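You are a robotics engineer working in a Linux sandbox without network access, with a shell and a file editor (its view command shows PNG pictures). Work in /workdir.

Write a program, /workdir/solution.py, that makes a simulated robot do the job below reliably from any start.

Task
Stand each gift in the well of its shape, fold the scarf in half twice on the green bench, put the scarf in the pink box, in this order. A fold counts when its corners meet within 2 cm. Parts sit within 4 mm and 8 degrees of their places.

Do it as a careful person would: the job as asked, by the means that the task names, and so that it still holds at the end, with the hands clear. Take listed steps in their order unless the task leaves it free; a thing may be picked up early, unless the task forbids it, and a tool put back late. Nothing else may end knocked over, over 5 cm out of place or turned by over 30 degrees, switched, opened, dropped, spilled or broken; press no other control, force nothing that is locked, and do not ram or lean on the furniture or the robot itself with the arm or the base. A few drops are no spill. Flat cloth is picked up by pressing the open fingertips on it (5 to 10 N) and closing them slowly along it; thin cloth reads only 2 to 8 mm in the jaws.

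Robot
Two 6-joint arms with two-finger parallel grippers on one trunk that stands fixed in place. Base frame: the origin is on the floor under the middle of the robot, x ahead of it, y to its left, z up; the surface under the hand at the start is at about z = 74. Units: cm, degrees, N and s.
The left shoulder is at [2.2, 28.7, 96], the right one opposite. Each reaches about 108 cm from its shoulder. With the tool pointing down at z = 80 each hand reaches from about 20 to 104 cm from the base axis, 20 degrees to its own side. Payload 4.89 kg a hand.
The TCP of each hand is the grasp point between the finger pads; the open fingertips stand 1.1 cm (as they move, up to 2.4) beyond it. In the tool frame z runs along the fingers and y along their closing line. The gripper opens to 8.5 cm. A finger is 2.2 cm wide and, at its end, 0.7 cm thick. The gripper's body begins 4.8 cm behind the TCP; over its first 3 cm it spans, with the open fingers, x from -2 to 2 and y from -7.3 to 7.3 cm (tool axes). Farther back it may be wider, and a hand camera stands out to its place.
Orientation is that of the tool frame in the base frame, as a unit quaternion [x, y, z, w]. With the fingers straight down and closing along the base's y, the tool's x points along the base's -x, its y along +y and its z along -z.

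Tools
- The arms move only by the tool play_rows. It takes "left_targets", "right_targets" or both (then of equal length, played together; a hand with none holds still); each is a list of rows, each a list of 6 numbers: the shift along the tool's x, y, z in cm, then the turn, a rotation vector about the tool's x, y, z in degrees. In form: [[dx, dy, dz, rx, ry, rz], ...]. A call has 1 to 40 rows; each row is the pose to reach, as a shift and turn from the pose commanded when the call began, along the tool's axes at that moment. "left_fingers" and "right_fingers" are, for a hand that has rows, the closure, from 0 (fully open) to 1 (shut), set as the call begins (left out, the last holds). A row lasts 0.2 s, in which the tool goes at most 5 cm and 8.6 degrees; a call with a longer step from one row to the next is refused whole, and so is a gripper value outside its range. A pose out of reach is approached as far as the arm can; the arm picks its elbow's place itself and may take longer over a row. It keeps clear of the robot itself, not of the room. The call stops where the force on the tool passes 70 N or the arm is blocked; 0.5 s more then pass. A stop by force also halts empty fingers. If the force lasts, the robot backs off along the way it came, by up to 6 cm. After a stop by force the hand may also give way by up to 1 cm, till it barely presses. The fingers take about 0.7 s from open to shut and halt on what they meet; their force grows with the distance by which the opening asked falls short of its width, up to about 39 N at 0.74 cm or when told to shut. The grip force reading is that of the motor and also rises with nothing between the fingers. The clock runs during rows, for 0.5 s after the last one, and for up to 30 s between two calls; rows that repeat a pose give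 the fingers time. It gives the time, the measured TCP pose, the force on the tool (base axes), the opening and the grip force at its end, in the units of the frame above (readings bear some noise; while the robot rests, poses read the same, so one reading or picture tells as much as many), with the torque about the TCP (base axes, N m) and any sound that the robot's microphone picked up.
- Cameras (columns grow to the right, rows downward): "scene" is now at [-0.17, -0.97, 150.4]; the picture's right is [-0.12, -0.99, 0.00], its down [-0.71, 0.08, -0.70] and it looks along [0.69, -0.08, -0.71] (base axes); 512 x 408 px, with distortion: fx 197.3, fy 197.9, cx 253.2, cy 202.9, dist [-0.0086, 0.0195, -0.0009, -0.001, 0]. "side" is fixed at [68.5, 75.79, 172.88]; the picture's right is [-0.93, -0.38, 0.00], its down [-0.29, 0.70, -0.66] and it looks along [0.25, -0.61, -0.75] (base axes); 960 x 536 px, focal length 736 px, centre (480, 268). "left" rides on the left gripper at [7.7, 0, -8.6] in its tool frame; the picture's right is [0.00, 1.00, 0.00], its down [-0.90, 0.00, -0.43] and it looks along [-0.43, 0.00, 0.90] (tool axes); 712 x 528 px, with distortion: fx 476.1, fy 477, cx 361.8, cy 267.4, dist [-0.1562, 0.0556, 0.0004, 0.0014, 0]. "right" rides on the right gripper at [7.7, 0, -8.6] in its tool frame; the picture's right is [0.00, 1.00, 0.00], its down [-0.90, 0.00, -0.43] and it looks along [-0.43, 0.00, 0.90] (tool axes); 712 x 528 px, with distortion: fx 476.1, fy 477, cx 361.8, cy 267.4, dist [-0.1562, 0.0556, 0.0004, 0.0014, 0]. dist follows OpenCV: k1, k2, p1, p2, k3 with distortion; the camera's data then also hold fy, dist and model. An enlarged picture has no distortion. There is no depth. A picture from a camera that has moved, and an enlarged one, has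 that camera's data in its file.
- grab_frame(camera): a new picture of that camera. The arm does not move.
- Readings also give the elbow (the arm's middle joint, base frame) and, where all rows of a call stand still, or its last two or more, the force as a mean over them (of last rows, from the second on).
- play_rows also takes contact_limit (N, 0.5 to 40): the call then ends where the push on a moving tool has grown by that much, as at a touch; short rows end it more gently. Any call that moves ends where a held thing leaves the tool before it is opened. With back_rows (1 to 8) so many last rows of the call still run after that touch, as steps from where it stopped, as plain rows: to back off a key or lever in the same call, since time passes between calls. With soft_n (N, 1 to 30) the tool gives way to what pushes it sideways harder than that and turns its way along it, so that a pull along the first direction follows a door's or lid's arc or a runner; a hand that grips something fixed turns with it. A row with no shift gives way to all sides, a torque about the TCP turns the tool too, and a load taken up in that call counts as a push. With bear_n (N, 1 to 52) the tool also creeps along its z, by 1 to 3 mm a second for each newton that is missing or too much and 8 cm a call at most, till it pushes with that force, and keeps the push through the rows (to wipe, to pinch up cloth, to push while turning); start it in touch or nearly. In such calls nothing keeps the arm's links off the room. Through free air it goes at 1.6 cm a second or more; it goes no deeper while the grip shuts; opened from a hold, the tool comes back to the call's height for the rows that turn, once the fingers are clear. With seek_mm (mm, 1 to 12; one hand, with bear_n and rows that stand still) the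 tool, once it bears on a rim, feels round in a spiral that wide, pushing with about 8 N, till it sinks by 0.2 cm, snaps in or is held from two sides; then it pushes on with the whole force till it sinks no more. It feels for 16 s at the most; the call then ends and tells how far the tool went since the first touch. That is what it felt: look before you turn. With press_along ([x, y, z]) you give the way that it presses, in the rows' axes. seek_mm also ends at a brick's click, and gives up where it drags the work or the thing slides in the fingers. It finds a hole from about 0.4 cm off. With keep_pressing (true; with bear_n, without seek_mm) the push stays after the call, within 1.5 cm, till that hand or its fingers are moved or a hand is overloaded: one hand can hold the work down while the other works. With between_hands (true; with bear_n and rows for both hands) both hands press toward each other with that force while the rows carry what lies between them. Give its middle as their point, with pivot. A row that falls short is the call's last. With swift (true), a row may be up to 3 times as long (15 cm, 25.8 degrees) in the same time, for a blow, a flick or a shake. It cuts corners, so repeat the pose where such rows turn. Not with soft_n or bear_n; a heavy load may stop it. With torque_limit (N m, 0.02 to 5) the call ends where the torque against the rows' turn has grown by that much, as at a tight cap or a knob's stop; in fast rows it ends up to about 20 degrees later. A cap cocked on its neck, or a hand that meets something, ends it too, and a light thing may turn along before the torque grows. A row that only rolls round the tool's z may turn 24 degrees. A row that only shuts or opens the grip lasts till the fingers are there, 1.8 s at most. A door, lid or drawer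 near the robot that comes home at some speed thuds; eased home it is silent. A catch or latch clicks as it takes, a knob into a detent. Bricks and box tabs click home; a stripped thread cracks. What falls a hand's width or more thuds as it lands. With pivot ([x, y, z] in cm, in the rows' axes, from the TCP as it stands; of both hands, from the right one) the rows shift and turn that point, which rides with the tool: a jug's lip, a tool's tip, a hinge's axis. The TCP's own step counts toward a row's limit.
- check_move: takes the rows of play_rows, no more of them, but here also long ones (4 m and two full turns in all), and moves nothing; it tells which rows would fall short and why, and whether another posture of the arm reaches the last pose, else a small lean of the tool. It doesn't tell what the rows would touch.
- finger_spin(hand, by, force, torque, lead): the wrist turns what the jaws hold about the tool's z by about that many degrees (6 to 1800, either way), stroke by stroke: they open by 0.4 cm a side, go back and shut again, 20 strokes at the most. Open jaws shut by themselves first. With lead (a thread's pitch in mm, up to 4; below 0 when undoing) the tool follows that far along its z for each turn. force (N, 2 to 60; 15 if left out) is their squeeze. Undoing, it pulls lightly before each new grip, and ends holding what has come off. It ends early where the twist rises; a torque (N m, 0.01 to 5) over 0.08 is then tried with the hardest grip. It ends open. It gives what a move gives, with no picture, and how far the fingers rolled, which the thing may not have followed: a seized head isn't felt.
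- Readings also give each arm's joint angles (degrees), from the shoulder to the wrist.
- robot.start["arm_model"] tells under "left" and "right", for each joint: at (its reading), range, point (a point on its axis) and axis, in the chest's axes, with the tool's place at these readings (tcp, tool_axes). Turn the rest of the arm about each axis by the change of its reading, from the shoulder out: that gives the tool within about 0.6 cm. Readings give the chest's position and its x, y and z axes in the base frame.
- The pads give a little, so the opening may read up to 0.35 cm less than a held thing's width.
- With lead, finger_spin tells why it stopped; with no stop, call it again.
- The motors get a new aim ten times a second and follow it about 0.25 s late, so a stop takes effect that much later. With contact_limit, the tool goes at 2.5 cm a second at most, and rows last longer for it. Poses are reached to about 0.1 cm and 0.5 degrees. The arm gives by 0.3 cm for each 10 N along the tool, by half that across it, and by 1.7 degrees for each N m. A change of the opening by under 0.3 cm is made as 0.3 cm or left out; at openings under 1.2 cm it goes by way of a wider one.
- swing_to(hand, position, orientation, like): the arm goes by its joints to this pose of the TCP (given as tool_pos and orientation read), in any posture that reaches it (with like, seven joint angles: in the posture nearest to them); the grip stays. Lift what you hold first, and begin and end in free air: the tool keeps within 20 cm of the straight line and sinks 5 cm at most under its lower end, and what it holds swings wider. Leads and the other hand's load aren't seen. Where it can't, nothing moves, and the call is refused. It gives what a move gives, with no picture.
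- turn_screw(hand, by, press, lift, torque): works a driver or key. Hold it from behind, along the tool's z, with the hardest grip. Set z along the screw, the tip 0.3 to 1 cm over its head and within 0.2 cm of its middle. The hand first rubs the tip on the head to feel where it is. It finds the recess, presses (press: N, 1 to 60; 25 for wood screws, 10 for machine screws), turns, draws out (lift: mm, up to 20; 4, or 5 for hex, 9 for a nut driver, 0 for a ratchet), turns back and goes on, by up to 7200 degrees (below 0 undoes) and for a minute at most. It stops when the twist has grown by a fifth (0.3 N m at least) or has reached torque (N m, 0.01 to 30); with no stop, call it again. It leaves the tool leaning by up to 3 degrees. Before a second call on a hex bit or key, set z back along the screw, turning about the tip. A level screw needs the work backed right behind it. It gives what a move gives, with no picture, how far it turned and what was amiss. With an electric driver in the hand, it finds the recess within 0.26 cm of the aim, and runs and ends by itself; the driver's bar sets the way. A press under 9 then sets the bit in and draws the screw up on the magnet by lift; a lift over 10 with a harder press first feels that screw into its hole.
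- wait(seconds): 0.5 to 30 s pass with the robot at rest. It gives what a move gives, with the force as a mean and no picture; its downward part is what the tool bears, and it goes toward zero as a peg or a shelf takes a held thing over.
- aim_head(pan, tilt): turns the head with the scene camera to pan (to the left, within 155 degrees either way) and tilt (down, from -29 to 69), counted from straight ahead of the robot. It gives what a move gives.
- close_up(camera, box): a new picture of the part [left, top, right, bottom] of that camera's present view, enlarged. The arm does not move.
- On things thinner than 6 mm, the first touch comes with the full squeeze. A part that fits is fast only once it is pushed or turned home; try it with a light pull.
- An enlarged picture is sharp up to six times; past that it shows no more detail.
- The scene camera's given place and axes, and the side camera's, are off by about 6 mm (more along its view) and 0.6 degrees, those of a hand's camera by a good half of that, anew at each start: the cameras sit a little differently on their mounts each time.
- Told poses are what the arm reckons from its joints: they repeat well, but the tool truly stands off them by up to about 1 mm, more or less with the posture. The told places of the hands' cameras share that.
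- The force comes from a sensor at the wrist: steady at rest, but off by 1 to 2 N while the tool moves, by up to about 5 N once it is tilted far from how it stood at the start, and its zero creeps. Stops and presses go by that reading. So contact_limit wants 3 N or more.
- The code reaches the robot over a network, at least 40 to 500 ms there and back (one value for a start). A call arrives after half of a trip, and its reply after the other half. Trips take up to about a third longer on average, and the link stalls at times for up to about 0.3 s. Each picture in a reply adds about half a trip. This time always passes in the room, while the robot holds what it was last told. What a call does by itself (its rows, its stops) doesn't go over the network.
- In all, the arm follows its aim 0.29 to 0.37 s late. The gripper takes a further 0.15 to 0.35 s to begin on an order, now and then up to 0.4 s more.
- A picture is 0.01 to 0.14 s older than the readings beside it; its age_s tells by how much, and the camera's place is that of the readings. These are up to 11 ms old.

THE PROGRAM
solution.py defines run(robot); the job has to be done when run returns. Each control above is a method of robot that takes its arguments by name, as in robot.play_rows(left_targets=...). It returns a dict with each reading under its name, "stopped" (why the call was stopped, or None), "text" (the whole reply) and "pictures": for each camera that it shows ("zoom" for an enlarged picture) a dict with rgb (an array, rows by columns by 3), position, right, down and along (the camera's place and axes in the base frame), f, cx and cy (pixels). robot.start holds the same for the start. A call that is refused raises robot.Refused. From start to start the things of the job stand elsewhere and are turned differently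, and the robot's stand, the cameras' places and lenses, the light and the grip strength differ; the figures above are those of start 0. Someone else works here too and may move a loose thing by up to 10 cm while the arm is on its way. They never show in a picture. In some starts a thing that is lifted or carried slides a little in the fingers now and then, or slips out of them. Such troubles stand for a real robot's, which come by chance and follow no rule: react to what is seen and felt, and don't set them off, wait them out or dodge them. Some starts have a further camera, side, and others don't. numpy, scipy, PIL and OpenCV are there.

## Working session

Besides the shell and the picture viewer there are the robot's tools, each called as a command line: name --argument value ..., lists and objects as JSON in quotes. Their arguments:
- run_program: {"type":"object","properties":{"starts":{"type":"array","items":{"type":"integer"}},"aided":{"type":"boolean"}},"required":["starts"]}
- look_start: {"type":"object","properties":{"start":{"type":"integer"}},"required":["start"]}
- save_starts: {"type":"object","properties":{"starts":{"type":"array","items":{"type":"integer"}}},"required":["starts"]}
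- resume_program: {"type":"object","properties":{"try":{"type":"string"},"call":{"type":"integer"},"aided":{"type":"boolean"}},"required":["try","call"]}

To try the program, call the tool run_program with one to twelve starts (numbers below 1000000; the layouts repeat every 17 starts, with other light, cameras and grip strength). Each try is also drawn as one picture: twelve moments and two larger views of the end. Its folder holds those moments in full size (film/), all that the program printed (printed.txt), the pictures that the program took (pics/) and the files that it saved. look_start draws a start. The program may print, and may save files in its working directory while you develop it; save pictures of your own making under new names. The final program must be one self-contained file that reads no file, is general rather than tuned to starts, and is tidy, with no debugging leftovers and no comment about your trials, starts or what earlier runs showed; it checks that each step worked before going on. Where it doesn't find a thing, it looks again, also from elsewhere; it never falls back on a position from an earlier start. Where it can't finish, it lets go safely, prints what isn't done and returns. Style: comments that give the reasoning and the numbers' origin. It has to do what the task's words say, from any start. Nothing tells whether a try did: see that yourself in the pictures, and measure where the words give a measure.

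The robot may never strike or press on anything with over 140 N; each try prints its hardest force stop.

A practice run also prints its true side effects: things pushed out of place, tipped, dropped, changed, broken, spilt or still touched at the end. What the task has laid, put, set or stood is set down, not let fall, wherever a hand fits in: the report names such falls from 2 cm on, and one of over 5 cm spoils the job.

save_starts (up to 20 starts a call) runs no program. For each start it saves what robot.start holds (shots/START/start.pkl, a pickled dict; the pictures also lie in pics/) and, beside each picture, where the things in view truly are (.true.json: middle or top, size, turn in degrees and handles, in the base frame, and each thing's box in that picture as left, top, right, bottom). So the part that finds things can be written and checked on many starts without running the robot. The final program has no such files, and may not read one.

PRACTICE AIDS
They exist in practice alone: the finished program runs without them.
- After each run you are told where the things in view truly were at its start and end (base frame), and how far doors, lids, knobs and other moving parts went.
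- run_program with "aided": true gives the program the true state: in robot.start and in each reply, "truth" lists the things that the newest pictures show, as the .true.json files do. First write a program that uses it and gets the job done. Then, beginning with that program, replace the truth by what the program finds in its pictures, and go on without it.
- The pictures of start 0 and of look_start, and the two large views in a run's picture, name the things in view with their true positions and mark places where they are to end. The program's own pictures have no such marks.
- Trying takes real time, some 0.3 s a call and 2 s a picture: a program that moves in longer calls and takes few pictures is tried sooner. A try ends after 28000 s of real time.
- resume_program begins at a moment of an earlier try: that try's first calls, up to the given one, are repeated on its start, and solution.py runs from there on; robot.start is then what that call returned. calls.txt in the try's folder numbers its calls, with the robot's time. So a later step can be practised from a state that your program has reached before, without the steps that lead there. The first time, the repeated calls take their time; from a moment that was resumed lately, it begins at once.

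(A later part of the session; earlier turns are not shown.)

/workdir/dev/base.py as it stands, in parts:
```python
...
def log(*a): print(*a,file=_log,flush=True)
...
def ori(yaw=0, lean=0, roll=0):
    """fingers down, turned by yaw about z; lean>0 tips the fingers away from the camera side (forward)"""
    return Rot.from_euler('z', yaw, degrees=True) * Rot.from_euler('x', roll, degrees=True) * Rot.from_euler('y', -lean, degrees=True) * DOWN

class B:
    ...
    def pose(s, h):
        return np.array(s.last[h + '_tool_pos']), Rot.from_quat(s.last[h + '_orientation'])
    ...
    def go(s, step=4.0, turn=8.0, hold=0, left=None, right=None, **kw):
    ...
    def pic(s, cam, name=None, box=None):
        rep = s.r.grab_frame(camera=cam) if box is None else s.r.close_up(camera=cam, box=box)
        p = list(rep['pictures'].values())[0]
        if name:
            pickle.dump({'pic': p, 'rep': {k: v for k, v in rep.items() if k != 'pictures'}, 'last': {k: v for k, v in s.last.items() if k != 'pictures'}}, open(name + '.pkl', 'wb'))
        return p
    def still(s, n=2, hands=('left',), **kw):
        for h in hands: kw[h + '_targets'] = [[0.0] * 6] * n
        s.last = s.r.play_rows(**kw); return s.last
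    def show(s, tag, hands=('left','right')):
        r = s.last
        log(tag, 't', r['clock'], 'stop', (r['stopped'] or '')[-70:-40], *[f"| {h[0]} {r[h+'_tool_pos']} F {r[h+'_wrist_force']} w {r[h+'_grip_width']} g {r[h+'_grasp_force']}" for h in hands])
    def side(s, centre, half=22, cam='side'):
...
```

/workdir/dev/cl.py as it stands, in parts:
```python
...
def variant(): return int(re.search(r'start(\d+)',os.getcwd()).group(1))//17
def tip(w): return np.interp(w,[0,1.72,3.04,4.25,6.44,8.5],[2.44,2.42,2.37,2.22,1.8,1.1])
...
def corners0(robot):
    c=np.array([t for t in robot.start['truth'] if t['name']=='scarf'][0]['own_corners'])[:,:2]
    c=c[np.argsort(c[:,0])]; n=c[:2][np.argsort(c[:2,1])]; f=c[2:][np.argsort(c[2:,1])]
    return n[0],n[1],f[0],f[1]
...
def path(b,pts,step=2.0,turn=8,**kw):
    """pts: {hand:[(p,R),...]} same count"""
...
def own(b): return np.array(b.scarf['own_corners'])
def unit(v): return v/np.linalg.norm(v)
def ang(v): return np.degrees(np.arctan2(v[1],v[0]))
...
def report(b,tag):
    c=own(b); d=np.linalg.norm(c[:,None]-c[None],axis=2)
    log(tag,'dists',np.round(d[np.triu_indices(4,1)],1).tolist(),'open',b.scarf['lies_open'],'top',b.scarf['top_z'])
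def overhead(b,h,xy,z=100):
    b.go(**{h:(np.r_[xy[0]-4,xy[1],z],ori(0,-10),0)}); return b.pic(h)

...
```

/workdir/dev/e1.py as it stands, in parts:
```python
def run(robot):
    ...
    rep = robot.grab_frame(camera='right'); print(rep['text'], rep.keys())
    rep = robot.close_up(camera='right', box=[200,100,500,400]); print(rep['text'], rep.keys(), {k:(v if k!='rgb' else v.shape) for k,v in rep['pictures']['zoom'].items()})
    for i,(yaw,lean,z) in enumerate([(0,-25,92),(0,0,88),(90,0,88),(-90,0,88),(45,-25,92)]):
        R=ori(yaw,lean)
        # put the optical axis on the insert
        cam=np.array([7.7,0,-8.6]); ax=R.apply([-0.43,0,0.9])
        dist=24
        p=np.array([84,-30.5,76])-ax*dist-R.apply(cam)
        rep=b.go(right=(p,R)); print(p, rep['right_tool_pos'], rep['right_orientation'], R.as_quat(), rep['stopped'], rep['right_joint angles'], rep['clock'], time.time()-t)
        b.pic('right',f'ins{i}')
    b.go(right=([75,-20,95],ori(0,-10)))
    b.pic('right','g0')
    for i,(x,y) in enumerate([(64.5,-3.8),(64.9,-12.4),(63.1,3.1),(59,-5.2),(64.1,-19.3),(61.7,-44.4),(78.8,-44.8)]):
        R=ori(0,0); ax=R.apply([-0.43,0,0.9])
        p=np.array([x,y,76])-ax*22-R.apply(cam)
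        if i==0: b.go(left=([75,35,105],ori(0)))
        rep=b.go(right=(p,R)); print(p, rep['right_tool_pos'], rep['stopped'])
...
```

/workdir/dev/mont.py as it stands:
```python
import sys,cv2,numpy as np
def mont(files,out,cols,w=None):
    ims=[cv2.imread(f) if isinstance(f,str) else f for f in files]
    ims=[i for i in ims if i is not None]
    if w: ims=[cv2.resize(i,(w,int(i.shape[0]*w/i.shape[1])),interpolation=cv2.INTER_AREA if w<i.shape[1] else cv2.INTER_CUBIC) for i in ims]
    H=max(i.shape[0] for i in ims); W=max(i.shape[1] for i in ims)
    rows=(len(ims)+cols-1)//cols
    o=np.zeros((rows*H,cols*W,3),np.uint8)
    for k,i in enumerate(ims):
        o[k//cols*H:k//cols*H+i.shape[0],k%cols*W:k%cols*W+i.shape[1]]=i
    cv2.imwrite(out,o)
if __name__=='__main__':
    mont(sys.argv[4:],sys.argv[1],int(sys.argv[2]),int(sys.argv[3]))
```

View /workdir/v/a.png

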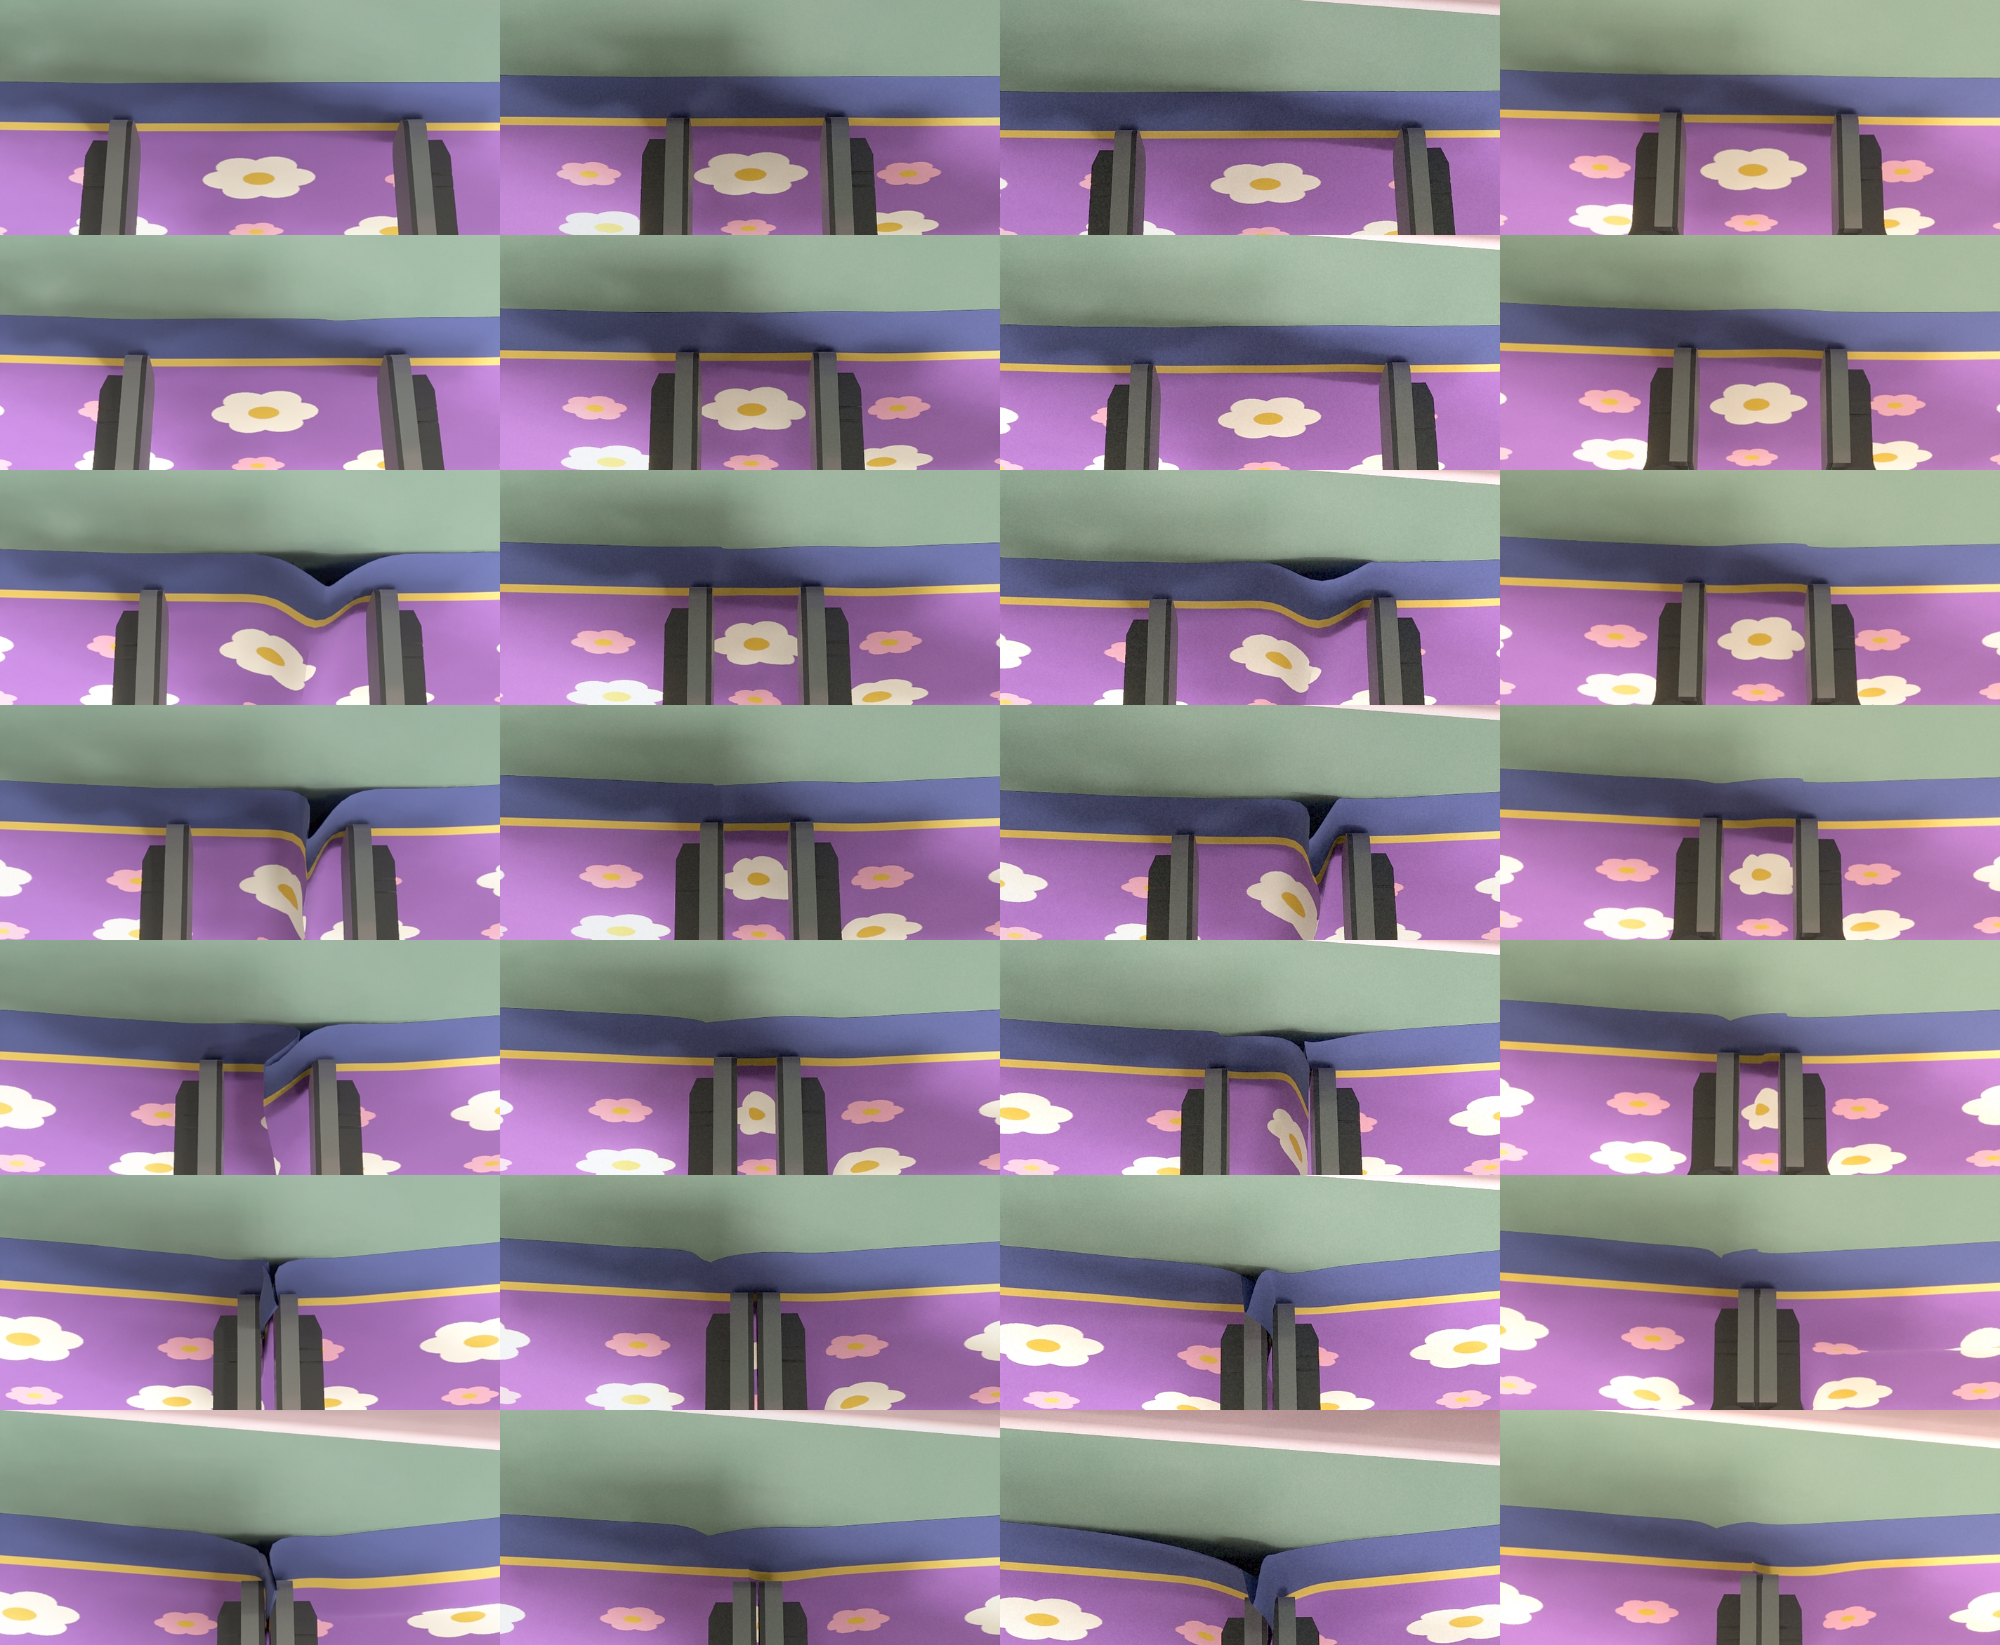

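```bash
cd /workdir; cat >> dev/cl.py <<'E'
def press(b,T,force=4,z=74,w=8.5):
    hs=tuple(T)
    b.go(**{h:(np.r_[T[h][0],z+9],ori(T[h][1]),1-w/8.5) for h in hs})
    b.go(**{h:(np.r_[T[h][0],z+tip(w)+0.9],ori(T[h][1])) for h in hs})
    for h in hs:
        b.go(**{h:(np.r_[T[h][0],z],ori(T[h][1]))},step=0.3,contact_limit=3); b.show('touch',(h,))
def rot2(a): a=np.radians(a); return np.array([[np.cos(a),-np.sin(a)],[np.sin(a),np.cos(a)]])
def drag(b,T,c0,c1,da,force=4,spread=0,step=1.5,n=1):
    hs=tuple(T); z={h:b.pose(h)[0][2] for h in hs}; pts={h:[] for h in hs}; m=np.mean([T[h][0] for h in hs],0)
    for i in range(1,n+1):
        s=i/n
        for h in hs:
            q=T[h][0]+(unit(T[h][0]-m)*spread*s if spread else 0)
            pts[h].append((np.r_[c0+(c1-c0)*s+rot2(da*s)@(q-c0),z[h]],ori(T[h][1]+da*s)))
    path(b,pts,step=step,bear_n=force); b.show('dragged')
    path(b,{h:[(b.pose(h)[0]+[0,0,6],b.pose(h)[1])] for h in hs},step=3)
def jaw(h,tipp,phi,toe=0):
    """pose with shut tips at tipp, fingers leaning phi from straight down toward +x"""
    s=1 if h=='left' else -1
    R=Rot.from_euler('y',-phi,degrees=True)*Rot.from_euler('x',-s*toe,degrees=True)*ori(-90*s)
    return np.array(tipp,float)-R.apply([0,0,2.44]),R
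E
cat > dev/e7.py <<'E'
def run(robot):
    b = B(robot); k=variant(); XE=58.5
    over,phi=[(3.3,62),(4.0,50)][k]
    NR,NL,FR,FL=corners0(robot); u=unit(NL-NR); f=np.array([u[1],-u[0]]); a=ang(f); M=(NR+NL)/2
    T={'left':(NL+f*6-u*6.5,a),'right':(NR+f*6+u*6.5,a)}
    press(b,T); Y=6.0
    drag(b,T,M,np.array([XE-over,Y]),-a,spread=0.45)
    b.side([70,5,74],28); c=own(b); ys={'left':c[0,1]-2,'right':c[1,1]+2}
    path(b,{h:[jaw(h,[XE-5,ys[h],84],30),jaw(h,[XE-5,ys[h],76],phi)] for h in ys},step=4); b.show('before')
    b.go(**{h:jaw(h,[XE-.4,ys[h],74.1],phi)+(0.15,) for h in ys},step=2); b.show('at'); log([b.last[h+'_joint angles'] for h in ys])
    b.pic('left')
    b.still(4,('left','right'),left_fingers=0.7,right_fingers=0.7); b.pic('left')
    b.still(4,('left','right'),left_fingers=1,right_fingers=1); b.show('shut'); b.pic('left'); b.side([70,5,74],28)
    g=over-0.4; r=18-g; xc=XE+2
    path(b,{h:[jaw(h,[XE-4,ys[h],76],phi),jaw(h,[xc-r*np.cos(.4),ys[h],74+r*np.sin(.4)],50)] for h in ys},step=1.5); b.show('pulled')
    b.side([70,5,74],28); b.pic('left'); c=own(b)
    end={'left':c[3]+[-g,-2,0.8],'right':c[2]+[-g,2,0.8]}; xc=(end['left'][0]+end['right'][0])/2-r
    pts={h:[] for h in ys}
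    for t in np.linspace(0.6,np.pi-0.35,7):
        s=(t-.4)/(np.pi-.4)
        for h in ys: pts[h].append(jaw(h,[xc-r*np.cos(t)*0.97,ys[h]*(1-s)+end[h][1]*s,74+r*np.sin(t)*0.85],50*(1-s)-10*s))
    for h in ys: pts[h].append(jaw(h,end[h],-10))
    path(b,pts,step=2); b.show('over'); b.side([70,5,74],28)
    b.still(4,('left','right'),left_fingers=0,right_fingers=0)
    path(b,{h:[(b.pose(h)[0]+[0,0,12],b.pose(h)[1])] for h in ys},step=3)
    b.go(right=([55,-30,100],ori(0)),left=([66,Y,100],ori(0)));  overhead(b,'left',[68,Y]); b.side([70,5,76]); report(b,'fold1')
E
cat dev/base.py dev/cl.py dev/e7.py > solution.py
```

```text
(no output)
```

run_program --starts '[2,19]' --aided true

```text
start 2: the program ran to its end; ended at 46 s after 26 calls; force stops 0; side effects: none; picture: runs/011_start2/film.png
truly, at the start (base frame, cm): ring box middle [65.0, -48.8, 75.5], turned -170.0 degrees; scent bottle middle [80.0, -67.4, 76.2], turned -59.0 degrees; pill box middle [66.0, -25.0, 75.2], turned -168.0 degrees; lipstick case middle [61.2, -33.4, 77.2], turned 146.0 degrees; scarf ring middle [66.1, -18.8, 75.2], turned -141.0 degrees; brooch box middle [64.8, -70.1, 75.4], turned -99.0 degrees; locket box middle [67.5, -59.5, 75.3], turned 179.0 degrees; scarf middle [82.0, 6.3, 74.1], its own corners [[61.7, 21.1, 74.0], [66.6, -13.7, 74.0], [102.3, -8.7, 74.0], [97.3, 26.4, 74.0]], 100% lying open; green bench top [92.7, -32.5, 74.0], turned -90.0 degrees; pink box top [84.0, -32.5, 74.4], turned -90.0 degrees; pink box middle [84.0, -38.5, 75.5], turned -90.0 degrees
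truly, at the end (base frame, cm): ring box middle [65.0, -48.8, 75.5], turned -170.0 degrees; scent bottle middle [80.0, -67.4, 76.2], turned -59.0 degrees; pill box middle [66.0, -25.0, 75.2], turned -168.0 degrees; lipstick case middle [61.2, -33.4, 77.2], turned 146.0 degrees; scarf ring middle [66.1, -18.8, 75.2], turned -141.0 degrees; brooch box middle [64.8, -70.1, 75.4], turned -99.0 degrees; locket box middle [67.5, -59.5, 75.3], turned 179.0 degrees; scarf middle [69.8, 5.7, 74.1], its own corners [[78.6, 23.4, 74.6], [78.2, -12.2, 74.1], [78.3, -12.3, 74.0], [78.4, 23.7, 74.0]], 51% lying open; green bench top [92.7, -32.5, 74.0], turned -90.0 degrees; pink box top [84.0, -32.5, 74.4], turned -90.0 degrees; pink box middle [84.0, -38.5, 75.5], turned -90.0 degrees

start 19: the program ran to its end; ended at 41 s after 26 calls; force stops 0; side effects: none; picture: runs/011_start19/film.png
truly, at the start (base frame, cm): ring box middle [65.0, -48.8, 75.5], turned -170.0 degrees; scent bottle middle [80.0, -67.4, 76.2], turned -59.0 degrees; pill box middle [66.0, -25.0, 75.2], turned -168.0 degrees; lipstick case middle [61.2, -33.4, 77.2], turned 146.0 degrees; scarf ring middle [66.1, -18.8, 75.2], turned -141.0 degrees; brooch box middle [64.8, -70.1, 75.4], turned -99.0 degrees; locket box middle [67.5, -59.5, 75.3], turned 179.0 degrees; scarf middle [82.0, 6.3, 74.1], its own corners [[61.7, 21.1, 74.0], [66.6, -13.7, 74.0], [102.3, -8.7, 74.0], [97.3, 26.4, 74.0]], 100% lying open; green bench top [92.7, -32.5, 74.0], turned -90.0 degrees; pink box top [84.0, -32.5, 74.4], turned -90.0 degrees; pink box middle [84.0, -38.5, 75.5], turned -90.0 degrees
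truly, at the end (base frame, cm): ring box middle [65.0, -48.8, 75.5], turned -170.0 degrees; scent bottle middle [80.0, -67.4, 76.2], turned -59.0 degrees; pill box middle [66.0, -25.0, 75.2], turned -168.0 degrees; lipstick case middle [61.2, -33.4, 77.2], turned 146.0 degrees; scarf ring middle [66.1, -18.8, 75.2], turned -141.0 degrees; brooch box middle [64.8, -70.1, 75.4], turned -99.0 degrees; locket box middle [67.5, -59.5, 75.3], turned 179.0 degrees; scarf middle [69.0, 6.2, 74.3], its own corners [[73.9, 23.9, 75.0], [73.4, -11.1, 75.0], [77.7, -11.7, 74.0], [77.2, 24.3, 74.0]], 49% lying open; green bench top [92.7, -32.5, 74.0], turned -90.0 degrees; pink box top [84.0, -32.5, 74.4], turned -90.0 degrees; pink box middle [84.0, -38.5, 75.5], turned -90.0 degrees
```

```bash
cd /workdir; for d in runs/011_*; do echo $d; cut -c1-200 $d/log.txt | grep -v "touch"; done;  python3 dev/mont.py v/a.png 5 400 $(ls runs/011_*/pics/*.png | grep -v 000_)
```

```text
runs/011_start19
dragged t 11.8 stop  | l [60.57, 17.5, 75.16] F [2.6, -1.3, 3.6] w 8.53 g 0.2 | r [60.57, -5.55, 75.18] F [1.7, -0.1, 4.2] w 8.53 g 0.3
   scarf {'centre': [72.4, 6.0, 73.9], 'top_z': 74.4, 'own_corners': [[55.5, 24.0, 72.0], [55.3, -11.9, 72.2], [90.2, -12.1, 74.0], [90.4, 23.9, 74.0]], 'lies_open': 0.99}
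before t 16.9 stop  | l [51.72, 21.99, 77.56] F [0.8, 2.8, 0.4] w 8.53 g 0.0 | r [51.58, -9.96, 77.67] F [-0.7, 0.2, -0.5] w 8.53 g 0.2
at t 18.3 stop  | l [56.15, 21.98, 75.66] F [1.1, 2.3, 0.2] w 7.25 g 0.1 | r [56.31, -9.91, 75.62] F [-1.2, 0.1, -0.1] w 7.25 g 0.2
[[11.6, 51.5, 0.0, 135.5, 236.7, 99.2, -82.3], [28.0, 50.4, 0.0, 124.5, 221.2, 111.0, -71.2]]
shut t 23.3 stop  | l [55.82, 21.95, 75.66] F [-10.8, 2.7, 0.7] w 0.17 g 35.6 | r [55.95, -9.8, 75.82] F [-8.6, 1.4, 4.1] w 0.17 g 35.4
   scarf {'centre': [71.6, 6.1, 74.1], 'top_z': 75.4, 'own_corners': [[57.6, 23.7, 74.1], [57.4, -11.4, 73.3], [89.4, -11.9, 74.0], [89.0, 24.1, 74.0]], 'lies_open': 0.94}
pulled t 26.2 stop  | l [45.69, 22.13, 81.11] F [1.1, 2.3, -0.5] w 0.17 g 35.2 | r [45.61, -9.94, 80.98] F [-0.8, 0.2, -0.1] w 0.17 g 35.7
   scarf {'centre': [60.1, 6.1, 75.4], 'top_z': 80.6, 'own_corners': [[47.5, 23.8, 79.6], [47.4, -11.4, 78.2], [77.6, -11.7, 74.0], [77.1, 24.3, 74.0]], 'lies_open': 0.88}
over t 31.5 stop  | l [73.96, 22.17, 77.24] F [0.2, -0.4, -0.3] w 0.17 g 35.4 | r [74.45, -9.66, 77.33] F [0.0, -0.3, -0.1] w 0.17 g 35.3
   scarf {'centre': [68.9, 6.2, 74.3], 'top_z': 76.0, 'own_corners': [[73.6, 24.0, 75.0], [73.1, -11.0, 74.3], [77.7, -11.7, 74.0], [77.2, 24.3, 74.0]], 'lies_open': 0.49}
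   scarf {'centre': [69.0, 6.2, 74.3], 'top_z': 76.2, 'own_corners': [[73.9, 23.9, 75.0], [73.4, -11.1, 75.0], [77.7, -11.7, 74.0], [77.2, 24.3, 74.0]], 'lies_open': 0.49}
fold1 dists [35.0, 35.8, 3.5, 4.5, 35.6, 36.0] open 0.49 top 76.2
runs/011_start2
dragged t 12.1 stop  | l [61.26, 17.5, 75.18] F [1.8, -1.4, 4.8] w 8.55 g 0.4 | r [61.26, -5.52, 75.19] F [1.7, 0.3, 3.4] w 8.51 g 0.4
   scarf {'centre': [73.1, 5.9, 74.0], 'top_z': 74.5, 'own_corners': [[55.1, 23.7, 73.5], [55.3, -12.0, 73.5], [91.0, -12.1, 74.0], [91.0, 23.9, 74.0]], 'lies_open': 1.0}
before t 18.0 stop  | l [51.35, 21.71, 77.25] F [-1.9, -0.3, 0.2] w 8.51 g 0.1 | r [51.38, -9.98, 77.29] F [-0.7, -0.8, -0.9] w 8.51 g 0.0
at t 19.5 stop  | l [55.87, 21.7, 75.19] F [-2.2, -0.4, -0.1] w 7.25 g 0.1 | r [55.94, -9.96, 75.17] F [-0.8, -1.2, -1.2] w 7.25 g 0.2
[[13.0, 62.3, 0.0, 132.6, 256.2, 101.4, -83.9], [30.0, 60.0, 0.0, 121.9, 240.2, 116.0, -74.6]]
shut t 25.3 stop  | l [55.53, 21.7, 75.25] F [-12.5, 0.5, -0.8] w 0.15 g 25.2 | r [55.5, -9.95, 75.25] F [-12.9, -2.3, -0.2] w 0.15 g 24.5
   scarf {'centre': [72.8, 5.9, 74.1], 'top_z': 75.4, 'own_corners': [[55.2, 23.7, 75.4], [55.3, -11.9, 75.3], [90.7, -12.1, 74.0], [90.7, 23.9, 74.0]], 'lies_open': 0.99}
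pulled t 29.0 stop  | l [45.06, 21.63, 81.27] F [-1.7, -0.2, -0.1] w 0.15 g 24.9 | r [45.04, -10.07, 81.25] F [-0.5, -0.5, -1.2] w 0.15 g 25.3
   scarf {'centre': [60.7, 5.8, 75.3], 'top_z': 81.5, 'own_corners': [[44.8, 23.6, 81.5], [44.8, -12.0, 81.4], [78.3, -12.3, 74.0], [78.3, 23.7, 74.0]], 'lies_open': 0.96}
over t 35.2 stop  | l [75.84, 21.75, 77.22] F [0.1, -0.4, -0.2] w 0.15 g 24.5 | r [75.86, -10.24, 77.23] F [0.2, 0.2, 0.4] w 0.15 g 24.9
   scarf {'centre': [69.7, 5.7, 74.4], 'top_z': 77.4, 'own_corners': [[75.9, 23.7, 77.4], [75.9, -12.2, 77.4], [78.4, -12.3, 74.0], [78.4, 23.7, 74.0]], 'lies_open': 0.49}
   scarf {'centre': [69.8, 5.7, 74.1], 'top_z': 75.3, 'own_corners': [[78.6, 23.4, 74.6], [78.2, -12.2, 74.1], [78.3, -12.3, 74.0], [78.4, 23.7, 74.0]], 'lies_open': 0.51}
fold1 dists [35.6, 35.7, 0.7, 0.2, 35.9, 36.0] open 0.51 top 75.3
```

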